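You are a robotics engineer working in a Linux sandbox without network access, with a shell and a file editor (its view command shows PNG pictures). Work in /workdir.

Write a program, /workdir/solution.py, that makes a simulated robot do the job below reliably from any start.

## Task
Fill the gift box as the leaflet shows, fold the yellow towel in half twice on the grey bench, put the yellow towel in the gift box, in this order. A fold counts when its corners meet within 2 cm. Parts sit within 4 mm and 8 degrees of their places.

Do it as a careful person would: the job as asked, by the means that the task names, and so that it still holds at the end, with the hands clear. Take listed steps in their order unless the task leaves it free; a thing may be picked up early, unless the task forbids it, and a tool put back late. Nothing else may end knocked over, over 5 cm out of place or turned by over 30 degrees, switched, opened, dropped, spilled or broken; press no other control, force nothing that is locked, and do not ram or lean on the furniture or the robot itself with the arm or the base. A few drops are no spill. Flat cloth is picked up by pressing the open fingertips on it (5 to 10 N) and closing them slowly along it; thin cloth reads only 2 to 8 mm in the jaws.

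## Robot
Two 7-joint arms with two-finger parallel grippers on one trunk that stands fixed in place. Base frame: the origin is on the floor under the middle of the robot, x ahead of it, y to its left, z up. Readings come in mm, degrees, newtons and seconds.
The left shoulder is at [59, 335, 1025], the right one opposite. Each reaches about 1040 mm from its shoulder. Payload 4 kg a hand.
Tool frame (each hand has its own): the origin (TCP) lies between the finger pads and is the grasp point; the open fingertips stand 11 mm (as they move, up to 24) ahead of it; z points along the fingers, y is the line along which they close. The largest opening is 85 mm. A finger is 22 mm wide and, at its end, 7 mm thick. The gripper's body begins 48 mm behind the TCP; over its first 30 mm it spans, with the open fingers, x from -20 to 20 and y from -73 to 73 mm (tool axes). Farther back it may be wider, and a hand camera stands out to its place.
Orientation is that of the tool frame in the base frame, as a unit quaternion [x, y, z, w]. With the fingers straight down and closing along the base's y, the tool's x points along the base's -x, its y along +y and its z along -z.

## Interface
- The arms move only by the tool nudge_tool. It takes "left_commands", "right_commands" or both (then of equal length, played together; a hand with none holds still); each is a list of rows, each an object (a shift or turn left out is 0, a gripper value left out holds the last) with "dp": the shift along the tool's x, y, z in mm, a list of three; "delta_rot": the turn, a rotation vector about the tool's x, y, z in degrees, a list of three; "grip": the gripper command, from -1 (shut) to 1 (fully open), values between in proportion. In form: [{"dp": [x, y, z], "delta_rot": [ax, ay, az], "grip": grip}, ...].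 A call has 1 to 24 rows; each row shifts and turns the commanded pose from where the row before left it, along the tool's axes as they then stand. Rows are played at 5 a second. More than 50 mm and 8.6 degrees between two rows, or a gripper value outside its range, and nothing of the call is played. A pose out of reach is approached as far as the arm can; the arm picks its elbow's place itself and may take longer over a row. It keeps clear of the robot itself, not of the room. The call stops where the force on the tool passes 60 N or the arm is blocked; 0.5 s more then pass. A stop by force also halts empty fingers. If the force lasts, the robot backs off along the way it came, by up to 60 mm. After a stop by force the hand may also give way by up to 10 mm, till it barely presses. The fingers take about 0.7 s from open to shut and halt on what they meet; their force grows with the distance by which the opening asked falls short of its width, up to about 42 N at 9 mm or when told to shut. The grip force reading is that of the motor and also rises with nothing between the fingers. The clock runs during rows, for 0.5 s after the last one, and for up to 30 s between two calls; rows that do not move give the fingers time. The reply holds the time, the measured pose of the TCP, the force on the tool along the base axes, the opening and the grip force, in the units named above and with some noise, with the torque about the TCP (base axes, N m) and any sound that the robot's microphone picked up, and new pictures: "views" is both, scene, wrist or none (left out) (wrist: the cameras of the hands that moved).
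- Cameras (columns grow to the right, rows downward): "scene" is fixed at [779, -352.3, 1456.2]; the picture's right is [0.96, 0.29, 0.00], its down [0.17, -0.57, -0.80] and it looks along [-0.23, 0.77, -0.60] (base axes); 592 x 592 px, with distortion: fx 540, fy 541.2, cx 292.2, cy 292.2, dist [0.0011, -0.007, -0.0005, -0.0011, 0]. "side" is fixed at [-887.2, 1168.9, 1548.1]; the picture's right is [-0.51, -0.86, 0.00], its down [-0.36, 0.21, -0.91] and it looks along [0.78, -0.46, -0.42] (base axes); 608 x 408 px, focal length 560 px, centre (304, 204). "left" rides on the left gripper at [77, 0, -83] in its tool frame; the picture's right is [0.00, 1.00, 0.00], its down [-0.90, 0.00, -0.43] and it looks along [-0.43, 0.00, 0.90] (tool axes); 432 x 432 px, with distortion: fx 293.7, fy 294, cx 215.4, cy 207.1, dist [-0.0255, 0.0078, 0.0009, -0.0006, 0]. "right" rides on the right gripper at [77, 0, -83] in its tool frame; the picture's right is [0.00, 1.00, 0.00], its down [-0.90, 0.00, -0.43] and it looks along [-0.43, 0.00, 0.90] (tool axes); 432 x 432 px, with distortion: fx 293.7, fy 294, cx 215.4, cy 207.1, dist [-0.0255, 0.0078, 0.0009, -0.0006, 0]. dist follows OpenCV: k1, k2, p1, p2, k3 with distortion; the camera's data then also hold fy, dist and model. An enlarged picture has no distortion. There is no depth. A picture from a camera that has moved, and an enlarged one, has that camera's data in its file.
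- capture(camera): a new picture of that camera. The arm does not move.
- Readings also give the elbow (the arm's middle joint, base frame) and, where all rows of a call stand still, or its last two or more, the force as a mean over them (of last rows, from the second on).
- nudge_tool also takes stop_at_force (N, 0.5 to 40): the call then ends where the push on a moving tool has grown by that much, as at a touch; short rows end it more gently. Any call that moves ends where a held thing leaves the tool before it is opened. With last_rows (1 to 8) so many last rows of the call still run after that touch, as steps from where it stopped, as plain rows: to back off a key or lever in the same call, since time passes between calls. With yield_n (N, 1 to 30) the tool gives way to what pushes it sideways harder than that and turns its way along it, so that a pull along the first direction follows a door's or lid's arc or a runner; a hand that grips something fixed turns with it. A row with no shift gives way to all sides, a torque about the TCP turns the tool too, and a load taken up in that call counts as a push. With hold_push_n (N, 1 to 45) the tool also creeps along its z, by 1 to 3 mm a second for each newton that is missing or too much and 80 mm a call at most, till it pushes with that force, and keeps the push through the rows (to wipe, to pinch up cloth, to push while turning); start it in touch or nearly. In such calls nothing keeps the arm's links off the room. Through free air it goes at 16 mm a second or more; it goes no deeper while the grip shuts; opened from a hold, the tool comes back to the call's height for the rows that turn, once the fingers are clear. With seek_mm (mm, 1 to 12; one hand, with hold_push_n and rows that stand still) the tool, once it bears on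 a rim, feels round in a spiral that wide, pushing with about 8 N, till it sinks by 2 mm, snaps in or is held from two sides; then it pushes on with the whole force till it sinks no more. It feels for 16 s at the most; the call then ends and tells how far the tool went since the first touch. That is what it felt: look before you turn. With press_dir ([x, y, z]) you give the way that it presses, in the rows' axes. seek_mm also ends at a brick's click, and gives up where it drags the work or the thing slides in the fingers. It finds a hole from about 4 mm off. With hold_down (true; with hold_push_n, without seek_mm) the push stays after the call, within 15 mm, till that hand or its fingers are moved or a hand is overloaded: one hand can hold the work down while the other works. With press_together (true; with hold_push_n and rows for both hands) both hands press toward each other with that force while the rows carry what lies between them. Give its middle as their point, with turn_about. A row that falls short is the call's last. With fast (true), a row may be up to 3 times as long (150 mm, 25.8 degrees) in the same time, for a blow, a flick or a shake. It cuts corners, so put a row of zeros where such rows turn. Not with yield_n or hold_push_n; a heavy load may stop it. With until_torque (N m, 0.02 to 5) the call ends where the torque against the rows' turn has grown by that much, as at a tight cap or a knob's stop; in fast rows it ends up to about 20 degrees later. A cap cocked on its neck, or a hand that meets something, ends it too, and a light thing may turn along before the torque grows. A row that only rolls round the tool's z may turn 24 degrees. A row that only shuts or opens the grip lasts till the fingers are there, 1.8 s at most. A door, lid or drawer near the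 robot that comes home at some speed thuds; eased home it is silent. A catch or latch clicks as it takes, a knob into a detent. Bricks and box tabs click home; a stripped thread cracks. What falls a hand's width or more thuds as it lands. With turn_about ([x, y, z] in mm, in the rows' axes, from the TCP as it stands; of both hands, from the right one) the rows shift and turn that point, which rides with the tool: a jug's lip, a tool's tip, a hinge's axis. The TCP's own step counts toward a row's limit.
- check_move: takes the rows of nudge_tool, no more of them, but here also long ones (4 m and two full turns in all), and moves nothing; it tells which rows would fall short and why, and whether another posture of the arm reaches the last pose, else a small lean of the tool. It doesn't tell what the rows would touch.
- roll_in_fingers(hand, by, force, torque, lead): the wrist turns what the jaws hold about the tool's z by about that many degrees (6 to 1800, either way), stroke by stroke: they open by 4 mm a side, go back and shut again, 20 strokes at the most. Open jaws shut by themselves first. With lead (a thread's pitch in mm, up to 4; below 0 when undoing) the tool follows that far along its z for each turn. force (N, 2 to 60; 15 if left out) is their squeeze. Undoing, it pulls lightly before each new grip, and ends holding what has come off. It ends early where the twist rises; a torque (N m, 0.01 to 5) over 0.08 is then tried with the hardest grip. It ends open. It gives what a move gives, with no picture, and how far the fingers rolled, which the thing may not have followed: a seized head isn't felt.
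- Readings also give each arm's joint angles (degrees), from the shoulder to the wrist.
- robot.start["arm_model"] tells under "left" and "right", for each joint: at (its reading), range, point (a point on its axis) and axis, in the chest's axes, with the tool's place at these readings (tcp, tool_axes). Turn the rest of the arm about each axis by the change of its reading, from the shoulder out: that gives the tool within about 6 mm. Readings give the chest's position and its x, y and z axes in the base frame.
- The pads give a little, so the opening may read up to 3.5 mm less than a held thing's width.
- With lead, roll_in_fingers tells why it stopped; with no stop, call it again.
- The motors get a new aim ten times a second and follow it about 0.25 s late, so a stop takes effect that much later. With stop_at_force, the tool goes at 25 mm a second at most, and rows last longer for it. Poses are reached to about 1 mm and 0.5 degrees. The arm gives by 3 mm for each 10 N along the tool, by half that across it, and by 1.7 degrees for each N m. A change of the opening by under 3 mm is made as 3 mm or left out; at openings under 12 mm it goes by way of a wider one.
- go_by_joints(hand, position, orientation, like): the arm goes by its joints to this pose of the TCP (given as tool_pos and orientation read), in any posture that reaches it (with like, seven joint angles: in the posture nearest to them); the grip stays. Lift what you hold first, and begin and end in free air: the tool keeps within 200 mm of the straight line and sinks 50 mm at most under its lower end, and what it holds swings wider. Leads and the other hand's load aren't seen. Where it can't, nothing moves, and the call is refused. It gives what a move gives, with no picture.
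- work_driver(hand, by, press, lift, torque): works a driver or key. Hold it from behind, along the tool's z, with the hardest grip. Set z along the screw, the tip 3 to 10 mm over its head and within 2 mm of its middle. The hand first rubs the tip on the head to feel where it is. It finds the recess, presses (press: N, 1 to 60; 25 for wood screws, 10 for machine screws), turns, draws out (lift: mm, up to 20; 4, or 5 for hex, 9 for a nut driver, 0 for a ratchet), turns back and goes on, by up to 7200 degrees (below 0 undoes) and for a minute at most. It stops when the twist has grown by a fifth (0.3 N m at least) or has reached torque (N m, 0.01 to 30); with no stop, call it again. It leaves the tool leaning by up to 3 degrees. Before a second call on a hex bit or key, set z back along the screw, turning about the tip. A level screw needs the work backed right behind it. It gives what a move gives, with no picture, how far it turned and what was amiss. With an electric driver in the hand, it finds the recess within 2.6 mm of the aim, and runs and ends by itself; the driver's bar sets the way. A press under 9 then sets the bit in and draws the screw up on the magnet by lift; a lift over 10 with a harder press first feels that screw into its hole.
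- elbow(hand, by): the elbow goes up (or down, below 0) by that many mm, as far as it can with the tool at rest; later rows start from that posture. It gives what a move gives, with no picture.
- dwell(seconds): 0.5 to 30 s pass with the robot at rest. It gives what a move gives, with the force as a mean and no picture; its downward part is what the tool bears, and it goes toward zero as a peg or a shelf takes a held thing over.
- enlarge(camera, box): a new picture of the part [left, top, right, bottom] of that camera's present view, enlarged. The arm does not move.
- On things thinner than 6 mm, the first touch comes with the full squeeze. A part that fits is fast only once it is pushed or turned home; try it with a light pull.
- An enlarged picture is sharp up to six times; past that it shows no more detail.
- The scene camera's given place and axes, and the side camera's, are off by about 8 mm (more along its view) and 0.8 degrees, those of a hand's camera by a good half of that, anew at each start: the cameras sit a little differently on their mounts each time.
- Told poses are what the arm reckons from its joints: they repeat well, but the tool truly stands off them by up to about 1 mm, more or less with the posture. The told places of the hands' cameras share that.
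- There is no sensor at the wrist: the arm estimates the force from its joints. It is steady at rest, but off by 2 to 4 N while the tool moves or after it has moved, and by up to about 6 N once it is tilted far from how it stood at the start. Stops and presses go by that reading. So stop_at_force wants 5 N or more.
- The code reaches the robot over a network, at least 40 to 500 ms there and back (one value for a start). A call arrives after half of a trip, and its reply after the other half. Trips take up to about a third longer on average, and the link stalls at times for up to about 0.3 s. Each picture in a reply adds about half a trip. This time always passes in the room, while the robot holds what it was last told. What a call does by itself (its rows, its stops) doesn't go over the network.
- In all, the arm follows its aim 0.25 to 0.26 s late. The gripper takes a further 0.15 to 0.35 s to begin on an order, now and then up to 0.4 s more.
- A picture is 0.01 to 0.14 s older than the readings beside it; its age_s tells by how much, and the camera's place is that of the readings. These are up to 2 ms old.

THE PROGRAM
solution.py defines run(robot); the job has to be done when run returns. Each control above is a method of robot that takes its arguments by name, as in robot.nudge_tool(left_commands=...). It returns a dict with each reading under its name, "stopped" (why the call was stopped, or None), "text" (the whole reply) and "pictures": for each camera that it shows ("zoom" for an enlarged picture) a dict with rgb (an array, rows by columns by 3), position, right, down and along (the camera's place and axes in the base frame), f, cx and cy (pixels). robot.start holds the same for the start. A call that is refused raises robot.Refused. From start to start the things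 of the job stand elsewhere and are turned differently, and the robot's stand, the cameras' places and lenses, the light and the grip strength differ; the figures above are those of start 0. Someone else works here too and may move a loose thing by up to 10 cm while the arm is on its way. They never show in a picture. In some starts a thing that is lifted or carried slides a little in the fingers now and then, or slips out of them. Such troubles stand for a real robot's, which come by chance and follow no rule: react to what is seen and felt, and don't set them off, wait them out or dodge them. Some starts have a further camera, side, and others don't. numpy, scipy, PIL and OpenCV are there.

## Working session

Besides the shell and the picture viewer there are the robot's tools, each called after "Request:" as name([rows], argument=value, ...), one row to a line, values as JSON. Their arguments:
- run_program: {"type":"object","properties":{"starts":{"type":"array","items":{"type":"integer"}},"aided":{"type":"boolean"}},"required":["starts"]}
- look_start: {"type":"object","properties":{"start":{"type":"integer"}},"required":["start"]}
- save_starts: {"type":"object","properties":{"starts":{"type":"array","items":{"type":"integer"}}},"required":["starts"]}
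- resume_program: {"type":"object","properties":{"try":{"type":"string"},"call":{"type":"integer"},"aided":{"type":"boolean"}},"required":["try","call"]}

Start 0 reads:
clock: 0.0
left_tool_pos: [367.7, 553.6, 1076.8]
left_orientation: [0.0, 1.0, 0.001, 0.0]
left_force: [0.0, 0.0, 0.0]
left_ft_torque: [0.0, 0.0, 0.0]
left_width: 85.1
left_finger_force: 0.0
left_joint angles: [-16.2, 9.6, 24.2, 90.8, -3.9, 80.4, -139.2]
left_elbow: [127.9, 356.0, 1439.0]
right_tool_pos: [374.7, 31.6, 1054.3]
right_orientation: [0.0, 1.0, 0.001, 0.0]
right_force: [0.0, 0.0, 0.0]
right_ft_torque: [0.0, 0.0, 0.0]
right_width: 85.1
right_finger_force: 0.1
right_joint angles: [49.0, 23.6, 0.4, 75.0, -0.2, 81.4, 131.3]
right_elbow: [173.9, -207.1, 1410.0]
chest position: [-0.0, -0.1, 1024.8]
chest axes: [[1.0, 0.0, 0.0], [0.0, 1.0, 0.0], [0.0, 0.0, 1.0]]
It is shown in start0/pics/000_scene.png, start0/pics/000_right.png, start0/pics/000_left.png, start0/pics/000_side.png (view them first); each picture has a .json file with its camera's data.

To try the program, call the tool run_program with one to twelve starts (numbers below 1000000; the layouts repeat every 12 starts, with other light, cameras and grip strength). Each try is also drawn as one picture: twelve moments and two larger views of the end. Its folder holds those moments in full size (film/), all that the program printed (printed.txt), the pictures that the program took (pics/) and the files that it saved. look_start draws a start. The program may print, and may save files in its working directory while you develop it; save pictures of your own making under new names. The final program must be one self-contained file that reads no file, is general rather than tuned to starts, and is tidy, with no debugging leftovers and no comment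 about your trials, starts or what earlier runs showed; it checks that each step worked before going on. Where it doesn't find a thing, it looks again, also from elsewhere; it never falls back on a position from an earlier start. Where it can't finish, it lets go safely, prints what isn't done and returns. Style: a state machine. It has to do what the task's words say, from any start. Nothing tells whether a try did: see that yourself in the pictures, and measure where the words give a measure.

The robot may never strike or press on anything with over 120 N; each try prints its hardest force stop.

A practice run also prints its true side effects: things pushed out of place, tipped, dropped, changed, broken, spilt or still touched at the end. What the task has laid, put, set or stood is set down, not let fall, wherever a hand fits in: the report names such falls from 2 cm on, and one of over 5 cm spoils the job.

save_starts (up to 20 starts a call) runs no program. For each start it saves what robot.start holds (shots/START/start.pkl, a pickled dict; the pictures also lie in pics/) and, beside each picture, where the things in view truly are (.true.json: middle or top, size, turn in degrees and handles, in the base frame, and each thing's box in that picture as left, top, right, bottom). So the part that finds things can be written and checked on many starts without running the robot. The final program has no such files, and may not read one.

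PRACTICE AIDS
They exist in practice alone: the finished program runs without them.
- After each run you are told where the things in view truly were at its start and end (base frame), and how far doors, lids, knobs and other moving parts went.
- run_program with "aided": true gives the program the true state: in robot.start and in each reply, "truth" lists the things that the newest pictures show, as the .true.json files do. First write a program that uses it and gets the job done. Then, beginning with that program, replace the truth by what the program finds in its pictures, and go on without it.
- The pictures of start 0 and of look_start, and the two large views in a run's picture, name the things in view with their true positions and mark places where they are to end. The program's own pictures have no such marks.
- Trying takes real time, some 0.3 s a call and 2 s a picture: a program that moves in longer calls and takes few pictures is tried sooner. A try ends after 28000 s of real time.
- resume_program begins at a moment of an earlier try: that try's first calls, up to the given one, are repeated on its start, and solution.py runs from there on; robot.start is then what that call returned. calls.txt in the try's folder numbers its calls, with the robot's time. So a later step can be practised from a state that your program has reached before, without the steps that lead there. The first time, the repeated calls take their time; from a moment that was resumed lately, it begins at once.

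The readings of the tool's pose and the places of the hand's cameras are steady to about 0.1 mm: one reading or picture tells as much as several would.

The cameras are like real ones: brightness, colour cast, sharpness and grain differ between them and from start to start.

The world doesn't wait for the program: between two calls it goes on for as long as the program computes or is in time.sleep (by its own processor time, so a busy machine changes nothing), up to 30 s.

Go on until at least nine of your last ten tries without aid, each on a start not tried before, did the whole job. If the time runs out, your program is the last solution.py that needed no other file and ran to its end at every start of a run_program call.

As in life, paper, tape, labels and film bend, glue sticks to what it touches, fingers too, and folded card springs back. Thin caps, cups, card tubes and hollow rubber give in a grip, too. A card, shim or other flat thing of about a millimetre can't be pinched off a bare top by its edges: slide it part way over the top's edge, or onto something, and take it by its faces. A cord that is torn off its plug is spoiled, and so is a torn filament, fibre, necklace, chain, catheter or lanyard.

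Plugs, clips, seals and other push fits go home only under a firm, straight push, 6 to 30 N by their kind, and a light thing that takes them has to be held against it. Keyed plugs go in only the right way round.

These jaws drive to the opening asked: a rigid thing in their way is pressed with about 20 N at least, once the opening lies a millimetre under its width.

```bash
cd /workdir; ls -laR . | head -50; nproc; free -g; python3 -c "import cv2, scipy, numpy; print(cv2.__version__, scipy.__version__, numpy.__version__)"; for f in start0/pics/*.json; do echo $f; cat $f; echo; done
```

```text
.:
total 16
drwxr-xr-x  4 agent agent 4096 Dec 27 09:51 .
drwxr-xr-x 22 root  root  4096 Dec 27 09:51 ..
drwxr-xr-x  2 agent agent 4096 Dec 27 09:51 pics
drwxr-xr-x  3 agent agent 4096 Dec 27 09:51 start0

./pics:
total 8
drwxr-xr-x 2 agent agent 4096 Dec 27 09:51 .
drwxr-xr-x 4 agent agent 4096 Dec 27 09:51 ..

./start0:
total 12
drwxr-xr-x 3 agent agent 4096 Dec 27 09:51 .
drwxr-xr-x 4 agent agent 4096 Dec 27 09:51 ..
drwxr-xr-x 2 agent agent 4096 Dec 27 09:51 pics

./start0/pics:
total 1412
drwxr-xr-x 2 agent agent   4096 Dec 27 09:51 .
drwxr-xr-x 3 agent agent   4096 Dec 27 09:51 ..
-rw-r--r-- 1 agent agent    271 Jan  1  1970 000_left.json
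-rw-r--r-- 1 agent agent 252305 Jan  1  1970 000_left.png
-rw-r--r-- 1 agent agent    269 Jan  1  1970 000_right.json
-rw-r--r-- 1 agent agent 286806 Jan  1  1970 000_right.png
-rw-r--r-- 1 agent agent    272 Jan  1  1970 000_scene.json
-rw-r--r-- 1 agent agent 501787 Jan  1  1970 000_scene.png
-rw-r--r-- 1 agent agent    197 Jan  1  1970 000_side.json
-rw-r--r-- 1 agent agent 369401 Jan  1  1970 000_side.png
2
               total        used        free      shared  buff/cache   available
Mem:               3           0           3           0           0           3
Swap:              0           0           0
4.12.0 1.16.1 2.3.5
start0/pics/000_left.json
{"position": [292.1, 553.1, 1160.3], "right": [0.0006, 1.0, 0.0014], "down": [0.9024, -0.0012, 0.4309], "along": [0.4309, 0.001, -0.9024], "f": 293.7, "cx": 215.4, "cy": 207.1, "fy": 294.0, "dist": [-0.0255, 0.0078, 0.0009, -0.0006, 0], "model": "radial", "age_s": 0.046}
start0/pics/000_right.json
{"position": [298.0, 30.9, 1136.8], "right": [-0.0, 1.0, 0.0014], "down": [0.9022, -0.0006, 0.4315], "along": [0.4315, 0.0013, -0.9022], "f": 293.7, "cx": 215.4, "cy": 207.1, "fy": 294.0, "dist": [-0.0255, 0.0078, 0.0009, -0.0006, 0], "model": "radial", "age_s": 0.033}
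start0/pics/000_scene.json
{"position": [779.0, -352.3, 1456.2], "right": [0.957, 0.29, 0.0], "down": [0.1739, -0.5738, -0.8003], "along": [-0.2321, 0.7659, -0.5996], "f": 540.0, "cx": 292.2, "cy": 292.2, "fy": 541.2, "dist": [0.0011, -0.007, -0.0005, -0.0011, 0], "model": "radial", "age_s": 0.039}
start0/pics/000_side.json
{"position": [-887.2, 1168.9, 1548.1], "right": [-0.5086, -0.861, 0.0], "down": [-0.3618, 0.2138, -0.9074], "along": [0.7813, -0.4615, -0.4202], "f": 560.5, "cx": 304.0, "cy": 204.0, "age_s": 0.04}
```

View /workdir/start0/pics/000_scene.png

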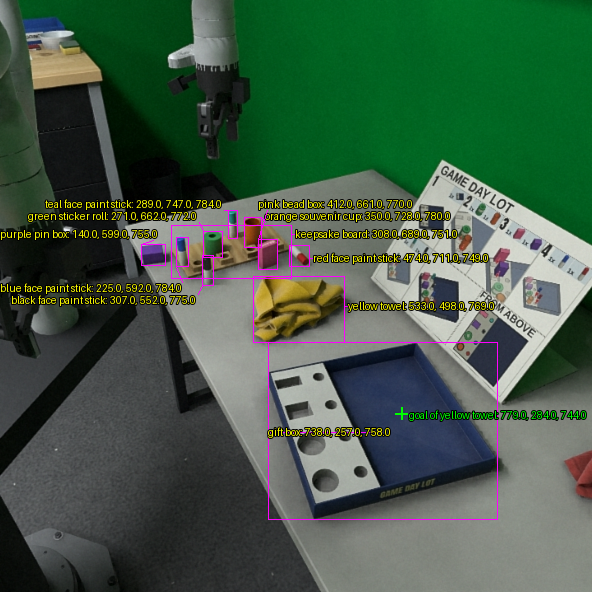

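View /workdir/start0/pics/000_right.png

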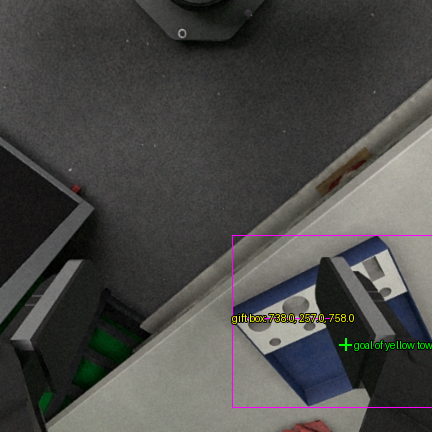

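View /workdir/start0/pics/000_left.png

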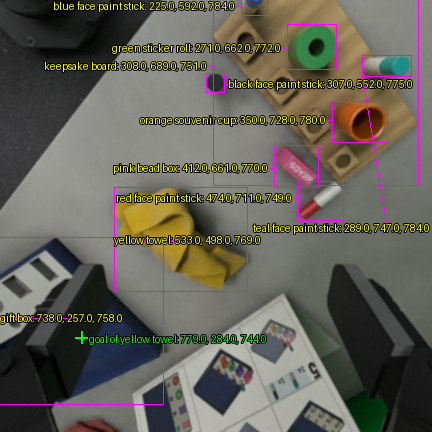

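View /workdir/start0/pics/000_side.png

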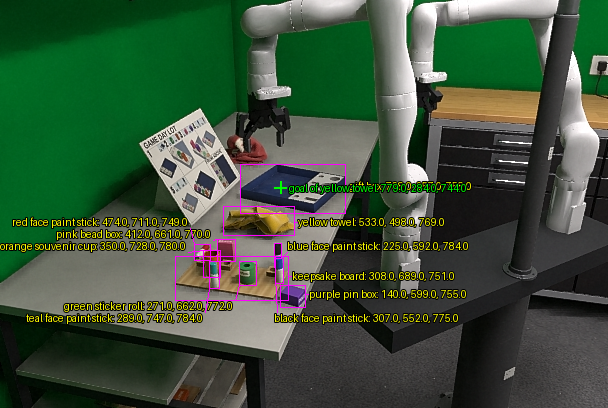

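Request:
save_starts(starts=[0,1,2,3,4,5,6,7,8,9,10,11,12,13,14,15,16,17,18,19])

```text
shots/0: start.pkl, pics/000_scene.true.json, pics/000_right.true.json, pics/000_left.true.json, pics/000_side.true.json
shots/1: start.pkl, pics/000_scene.true.json, pics/000_right.true.json, pics/000_left.true.json, pics/000_side.true.json
shots/2: start.pkl, pics/000_scene.true.json, pics/000_right.true.json, pics/000_left.true.json, pics/000_side.true.json
shots/3: start.pkl, pics/000_scene.true.json, pics/000_right.true.json, pics/000_left.true.json, pics/000_side.true.json
shots/4: start.pkl, pics/000_scene.true.json, pics/000_right.true.json, pics/000_left.true.json, pics/000_side.true.json
shots/5: start.pkl, pics/000_scene.true.json, pics/000_right.true.json, pics/000_left.true.json, pics/000_side.true.json
shots/6: start.pkl, pics/000_scene.true.json, pics/000_right.true.json, pics/000_left.true.json, pics/000_side.true.json
shots/7: start.pkl, pics/000_scene.true.json, pics/000_right.true.json, pics/000_left.true.json, pics/000_side.true.json
shots/8: start.pkl, pics/000_scene.true.json, pics/000_right.true.json, pics/000_left.true.json, pics/000_side.true.json
shots/9: start.pkl, pics/000_scene.true.json, pics/000_right.true.json, pics/000_left.true.json, pics/000_side.true.json
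shots/10: start.pkl, pics/000_scene.true.json, pics/000_right.true.json, pics/000_left.true.json, pics/000_side.true.json
shots/11: start.pkl, pics/000_scene.true.json, pics/000_right.true.json, pics/000_left.true.json, pics/000_side.true.json
shots/12: start.pkl, pics/000_scene.true.json, pics/000_right.true.json, pics/000_left.true.json, pics/000_side.true.json
shots/13: start.pkl, pics/000_scene.true.json, pics/000_right.true.json, pics/000_left.true.json, pics/000_side.true.json
shots/14: start.pkl, pics/000_scene.true.json, pics/000_right.true.json, pics/000_left.true.json, pics/000_side.true.json
shots/15: start.pkl, pics/000_scene.true.json, pics/000_right.true.json, pics/000_left.true.json, pics/000_side.true.json
shots/16: start.pkl, pics/000_scene.true.json, pics/000_right.true.json, pics/000_left.true.json, pics/000_side.true.json
shots/17: start.pkl, pics/000_scene.true.json, pics/000_right.true.json, pics/000_left.true.json, pics/000_side.true.json
shots/18: start.pkl, pics/000_scene.true.json, pics/000_right.true.json, pics/000_left.true.json, pics/000_side.true.json
shots/19: start.pkl, pics/000_scene.true.json, pics/000_right.true.json, pics/000_left.true.json, pics/000_side.true.json
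```

```bash
cd /workdir; ls -R shots/0; cat shots/0/pics/000_scene.true.json; python3 -c "
import pickle
d=pickle.load(open('shots/0/start.pkl','rb'))
for k,v in d.items():
    if k=='pictures':
        for c,p in v.items(): print(c,{kk:(vv if kk!='rgb' else vv.shape) for kk,vv in p.items()})
    else: print(k,repr(v))
"; pip list 2>/dev/null; which gcc g++ cc clang; fc-list | head
```

```text
shots/0:
pics
start.pkl

shots/0/pics:
000_left.json
000_left.png
000_left.true.json
000_right.json
000_right.png
000_right.true.json
000_scene.json
000_scene.png
000_scene.true.json
000_side.json
000_side.png
000_side.true.json
{"time_s": 0.0, "things": [{"name": "gift box", "centre": [738.0, 257.0, 758.0], "size": [290.0, 270.0, 36.0], "yaw": 33.0, "tilt": 0, "foot_top_z": [740.0, 776.0], "box": [268, 342, 497, 519]}, {"name": "orange souvenir cup", "centre": [350.0, 728.0, 780.0], "size": [42.0, 41.0, 62.0], "yaw": -128.0, "tilt": 0, "foot_top_z": [749.0, 811.0], "box": [244, 217, 261, 247]}, {"name": "green sticker roll", "centre": [271.0, 662.0, 772.0], "size": [43.0, 43.0, 46.0], "yaw": -164.0, "tilt": 0, "foot_top_z": [749.0, 795.0], "box": [203, 231, 222, 257]}, {"name": "purple pin box", "centre": [140.0, 599.0, 755.0], "size": [40.0, 30.0, 50.0], "yaw": -57.0, "tilt": 90, "foot_top_z": [740.0, 770.0], "box": [141, 244, 165, 265]}, {"name": "pink bead box", "centre": [412.0, 661.0, 770.0], "size": [44.0, 20.0, 60.0], "yaw": -128.0, "tilt": 0, "foot_top_z": [740.0, 800.0], "box": [258, 239, 277, 269]}, {"name": "red face paint stick", "centre": [474.0, 711.0, 749.0], "size": [19.0, 19.0, 70.0], "yaw": 45.0, "tilt": 90, "foot_top_z": [736.0, 762.0], "box": [289, 245, 309, 266]}, {"name": "blue face paint stick", "centre": [225.0, 592.0, 784.0], "size": [19.0, 19.0, 70.0],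 "yaw": 169.0, "tilt": 0, "foot_top_z": [749.0, 819.0], "box": [176, 237, 188, 266]}, {"name": "black face paint stick", "centre": [307.0, 552.0, 775.0], "size": [19.0, 19.0, 70.0], "yaw": -155.0, "tilt": 0, "foot_top_z": [740.0, 810.0], "box": [202, 255, 213, 285]}, {"name": "teal face paint stick", "centre": [289.0, 747.0, 784.0], "size": [19.0, 19.0, 70.0], "yaw": -62.0, "tilt": 0, "foot_top_z": [749.0, 819.0], "box": [228, 210, 237, 238]}, {"name": "yellow towel", "centre": [533.0, 498.0, 769.0], "corners": [[490.0, 398.0, 751.0], [619.0, 561.0, 750.0], [575.0, 604.0, 756.0], [445.0, 489.0, 768.0]], "top_z": 819.0, "own_corners": [[469.0, 410.0, 744.0], [542.0, 488.0, 742.0], [575.0, 604.0, 756.0], [504.0, 439.0, 800.0]], "lies_open": 0.16, "box": [253, 276, 344, 342]}, {"name": "grey bench", "top": [912.0, 361.0, 740.0], "size": [1800.0, 780.0], "yaw": -45.0}, {"name": "gift box", "top": [779.0, 284.0, 744.0], "size": [182.0, 260.0], "yaw": 33.0}, {"name": "keepsake board", "centre": [308.0, 689.0, 751.0], "size": [130.0, 270.0, 23.0], "yaw": -45.0, "tilt": 0, "foot_top_z": [740.0, 763.0], "box": [171, 225, 291, 278]}]}stopped None
text 'clock: 0.0\nleft_tool_pos: [367.7, 553.6, 1076.8]\nleft_orientation: [0.0, 1.0, 0.001, 0.0]\nleft_force: [0.0, 0.0, 0.0]\nleft_ft_torque: [0.0, 0.0, 0.0]\nleft_width: 85.1\nleft_finger_force: 0.0\nleft_joint angles: [-16.2, 9.6, 24.2, 90.8, -3.9, 80.4, -139.2]\nleft_elbow: [127.9, 356.0, 1439.0]\nright_tool_pos: [374.7, 31.6, 1054.3]\nright_orientation: [0.0, 1.0, 0.001, 0.0]\nright_force: [0.0, 0.0, 0.0]\nright_ft_torque: [0.0, 0.0, 0.0]\nright_width: 85.1\nright_finger_force: 0.1\nright_joint angles: [49.0, 23.6, 0.4, 75.0, -0.2, 81.4, 131.3]\nright_elbow: [173.9, -207.1, 1410.0]\nchest position: [-0.0, -0.1, 1024.8]\nchest axes: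 [[1.0, 0.0, 0.0], [0.0, 1.0, 0.0], [0.0, 0.0, 1.0]]'
clock 0.0
left_tool_pos [367.7, 553.6, 1076.8]
left_orientation [0.0, 1.0, 0.001, 0.0]
left_force [0.0, 0.0, 0.0]
left_ft_torque [0.0, 0.0, 0.0]
left_width 85.1
left_finger_force 0.0
left_joint angles [-16.2, 9.6, 24.2, 90.8, -3.9, 80.4, -139.2]
left_elbow [127.9, 356.0, 1439.0]
right_tool_pos [374.7, 31.6, 1054.3]
right_orientation [0.0, 1.0, 0.001, 0.0]
right_force [0.0, 0.0, 0.0]
right_ft_torque [0.0, 0.0, 0.0]
right_width 85.1
right_finger_force 0.1
right_joint angles [49.0, 23.6, 0.4, 75.0, -0.2, 81.4, 131.3]
right_elbow [173.9, -207.1, 1410.0]
chest position [-0.0, -0.1, 1024.8]
chest axes [[1.0, 0.0, 0.0], [0.0, 1.0, 0.0], [0.0, 0.0, 1.0]]
scene {'position': array([ 779. , -352.3, 1456.2]), 'right': array([0.957, 0.29 , 0.   ]), 'down': array([ 0.1739, -0.5738, -0.8003]), 'along': array([-0.2321,  0.7659, -0.5996]), 'f': 540.0, 'cx': 292.2, 'cy': 292.2, 'fy': 541.2, 'dist': array([ 0.0011, -0.007 , -0.0005, -0.0011,  0.    ]), 'model': 'radial', 'age_s': 0.039, 'rgb': (592, 592, 3)}
right {'position': array([ 298. ,   30.9, 1136.8]), 'right': array([-0.    ,  1.    ,  0.0014]), 'down': array([ 9.022e-01, -6.000e-04,  4.315e-01]), 'along': array([ 0.4315,  0.0013, -0.9022]), 'f': 293.7, 'cx': 215.4, 'cy': 207.1, 'fy': 294.0, 'dist': array([-0.0255,  0.0078,  0.0009, -0.0006,  0.    ]), 'model': 'radial', 'age_s': 0.033, 'rgb': (432, 432, 3)}
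left {'position': array([ 292.1,  553.1, 1160.3]), 'right': array([6.0e-04, 1.0e+00, 1.4e-03]), 'down': array([ 0.9024, -0.0012,  0.4309]), 'along': array([ 0.4309,  0.001 , -0.9024]), 'f': 293.7, 'cx': 215.4, 'cy': 207.1, 'fy': 294.0, 'dist': array([-0.0255,  0.0078,  0.0009, -0.0006,  0.    ]), 'model': 'radial', 'age_s': 0.046, 'rgb': (432, 432, 3)}
side {'position': array([-887.2, 1168.9, 1548.1]), 'right': array([-0.5086, -0.861 ,  0.    ]), 'down': array([-0.3618,  0.2138, -0.9074]), 'along': array([ 0.7813, -0.4615, -0.4202]), 'f': 560.5, 'cx': 304.0, 'cy': 204.0, 'age_s': 0.04, 'rgb': (408, 608, 3)}
arm_model {'left': {'at': [-16.21, 9.63, 24.19, 90.81, -3.94, 80.38, -139.2], 'range': [[-175.0, 175.0], [-126.0, 126.0], [-175.0, 175.0], [2.0, 145.0], [-175.0, 175.0], [-117.0, 117.0], [-175.0, 175.0]], 'point': [[60.0, 330.0, -128.4], [58.5, 335.2, 0.0], [90.5, 351.1, 207.4], [128.4, 356.1, 414.4], [288.2, 485.4, 379.3], [367.4, 553.4, 361.6], [367.5, 553.5, 194.2]], 'axis': [[0.0, 0.0, -1.0], [-0.2791, 0.9603, 0.0], [0.1606, 0.0467, 0.9859], [-0.6426, 0.7632, 0.0685], [0.7469, 0.6438, -0.1665], [-0.6528, 0.7575, 0.0008], [-0.0001, 0.001, -1.0]], 'slides': [False, False, False, False, False, False, False], 'tcp': [367.5, 553.6, 52.1], 'tool_axes': [[-1.0, 0.0007, 0.0001], [0.0007, 1.0, 0.001], [-0.0001, 0.001, -1.0]]}, 'right': {'at': [49.03, 23.56, 0.39, 74.96, -0.17, 81.42, 131.35], 'range': [[-175.0, 175.0], [-126.0, 126.0], [-175.0, 175.0], [2.0, 145.0], [-175.0, 175.0], [-117.0, 117.0], [-175.0, 175.0]], 'point': [[60.0, -330.0, -128.4], [64.1, -333.5, 0.0], [124.0, -274.2, 192.8], [174.4, -206.5, 385.7], [305.8, -47.6, 354.8], [374.8, 31.2, 339.1], [374.8, 31.5, 171.6]], 'axis': [[0.0, 0.0, 1.0], [-0.755, 0.6557, 0.0], [-0.2621, -0.3018, -0.9166], [-0.7509, 0.6604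, -0.0027], [-0.6534, -0.7424, 0.1481], [-0.7507, 0.6607, 0.0002], [-0.0005, -0.0009, 1.0]], 'slides': [False, False, False, False, False, False, False], 'tcp': [374.9, 31.6, 29.6], 'tool_axes': [[-1.0, 0.0001, -0.0005], [0.0001, 1.0, 0.0009], [0.0005, 0.0009, -1.0]]}}which: no gcc in (/usr/local/sbin:/usr/local/bin:/usr/sbin:/usr/bin:/sbin:/bin)
which: no g++ in (/usr/local/sbin:/usr/local/bin:/usr/sbin:/usr/bin:/sbin:/bin)
which: no cc in (/usr/local/sbin:/usr/local/bin:/usr/sbin:/usr/bin:/sbin:/bin)
which: no clang in (/usr/local/sbin:/usr/local/bin:/usr/sbin:/usr/bin:/sbin:/bin)
bash: fc-list: command not found
```

```bash
cd /workdir; mkdir -p v; python3 -c "
import pickle,numpy as np,cv2
for k in range(3):
    ims=[]
    for s in range(4*k,4*k+4):
        d=pickle.load(open(f'shots/{s}/start.pkl','rb'))
        im=d['pictures']['scene']['rgb'][:,:,::-1].copy()
        print(s,im.shape,list(d['pictures']),d['pictures']['scene']['position'],d['left_tool_pos'],d['right_tool_pos'],d['chest position'])
        im=cv2.resize(im,(700,700))
        cv2.putText(im,str(s),(10,30),0,1,(255,255,255),2)
        ims.append(im)
    cv2.imwrite(f'v/m{k}.png',np.vstack([np.hstack(ims[:2]),np.hstack(ims[2:])]))
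"
```

```text
0 (592, 592, 3) ['scene', 'right', 'left', 'side'] [ 779.  -352.3 1456.2] [367.7, 553.6, 1076.8] [374.7, 31.6, 1054.3] [-0.0, -0.1, 1024.8]
1 (592, 592, 3) ['scene', 'right', 'left', 'side'] [ 753.6 -328.2 1547.5] [460.2, 594.7, 1071.3] [369.8, 69.3, 965.1] [-0.1, -0.0, 1024.8]
2 (592, 592, 3) ['scene', 'right', 'left', 'side'] [ 743.5 -214.2 1608. ] [402.4, 430.2, 1094.4] [371.3, 62.0, 1079.9] [-0.1, -0.1, 1024.8]
3 (592, 592, 3) ['scene', 'right', 'left', 'side'] [ 922.  -374.  1449.7] [363.9, 510.6, 1055.2] [376.1, 4.5, 1002.7] [-0.1, -0.0, 1024.9]
4 (592, 592, 3) ['scene', 'right', 'left', 'side'] [ 826.4 -205.5 1547.5] [169.2, 662.4, 1091.2] [374.5, 39.1, 1016.1] [0.0, -0.0, 1024.7]
5 (592, 592, 3) ['scene', 'right', 'left', 'side'] [ 755.3 -368.2 1481.1] [205.9, 780.5, 1011.5] [373.7, 43.1, 1040.5] [0.1, -0.1, 1024.9]
6 (592, 592, 3) ['scene', 'right', 'left', 'side'] [ 787.1 -258.  1653.4] [207.3, 781.2, 1039.2] [372.0, 53.4, 1053.9] [0.1, 0.1, 1024.9]
7 (592, 592, 3) ['scene', 'right', 'left', 'side'] [ 786.2 -794.6 1610. ] [166.3, 662.9, 1059.0] [374.9, 36.5, 1002.9] [-0.2, -0.1, 1024.7]
8 (592, 592, 3) ['scene', 'right', 'left', 'side'] [ 760.3 -461.1 1892.7] [166.7, 662.1, 1083.9] [373.9, 40.8, 1079.6] [-0.1, -0.2, 1024.8]
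9 (592, 592, 3) ['scene', 'right', 'left', 'side'] [ 887.4 -378.  1488.1] [445.8, 606.4, 1057.5] [376.3, 1.2, 1068.5] [0.0, -0.0, 1024.8]
10 (592, 592, 3) ['scene', 'right', 'left', 'side'] [-262.9  788.7 1538.5] [206.0, 781.4, 1026.9] [375.3, 26.4, 1034.6] [-0.1, -0.0, 1024.7]
11 (592, 592, 3) ['scene', 'right', 'left', 'side'] [ 737.7 -707.3 1723.9] [168.3, 662.8, 1095.6] [372.6, 50.4, 1006.3] [0.0, 0.0, 1024.7]
```

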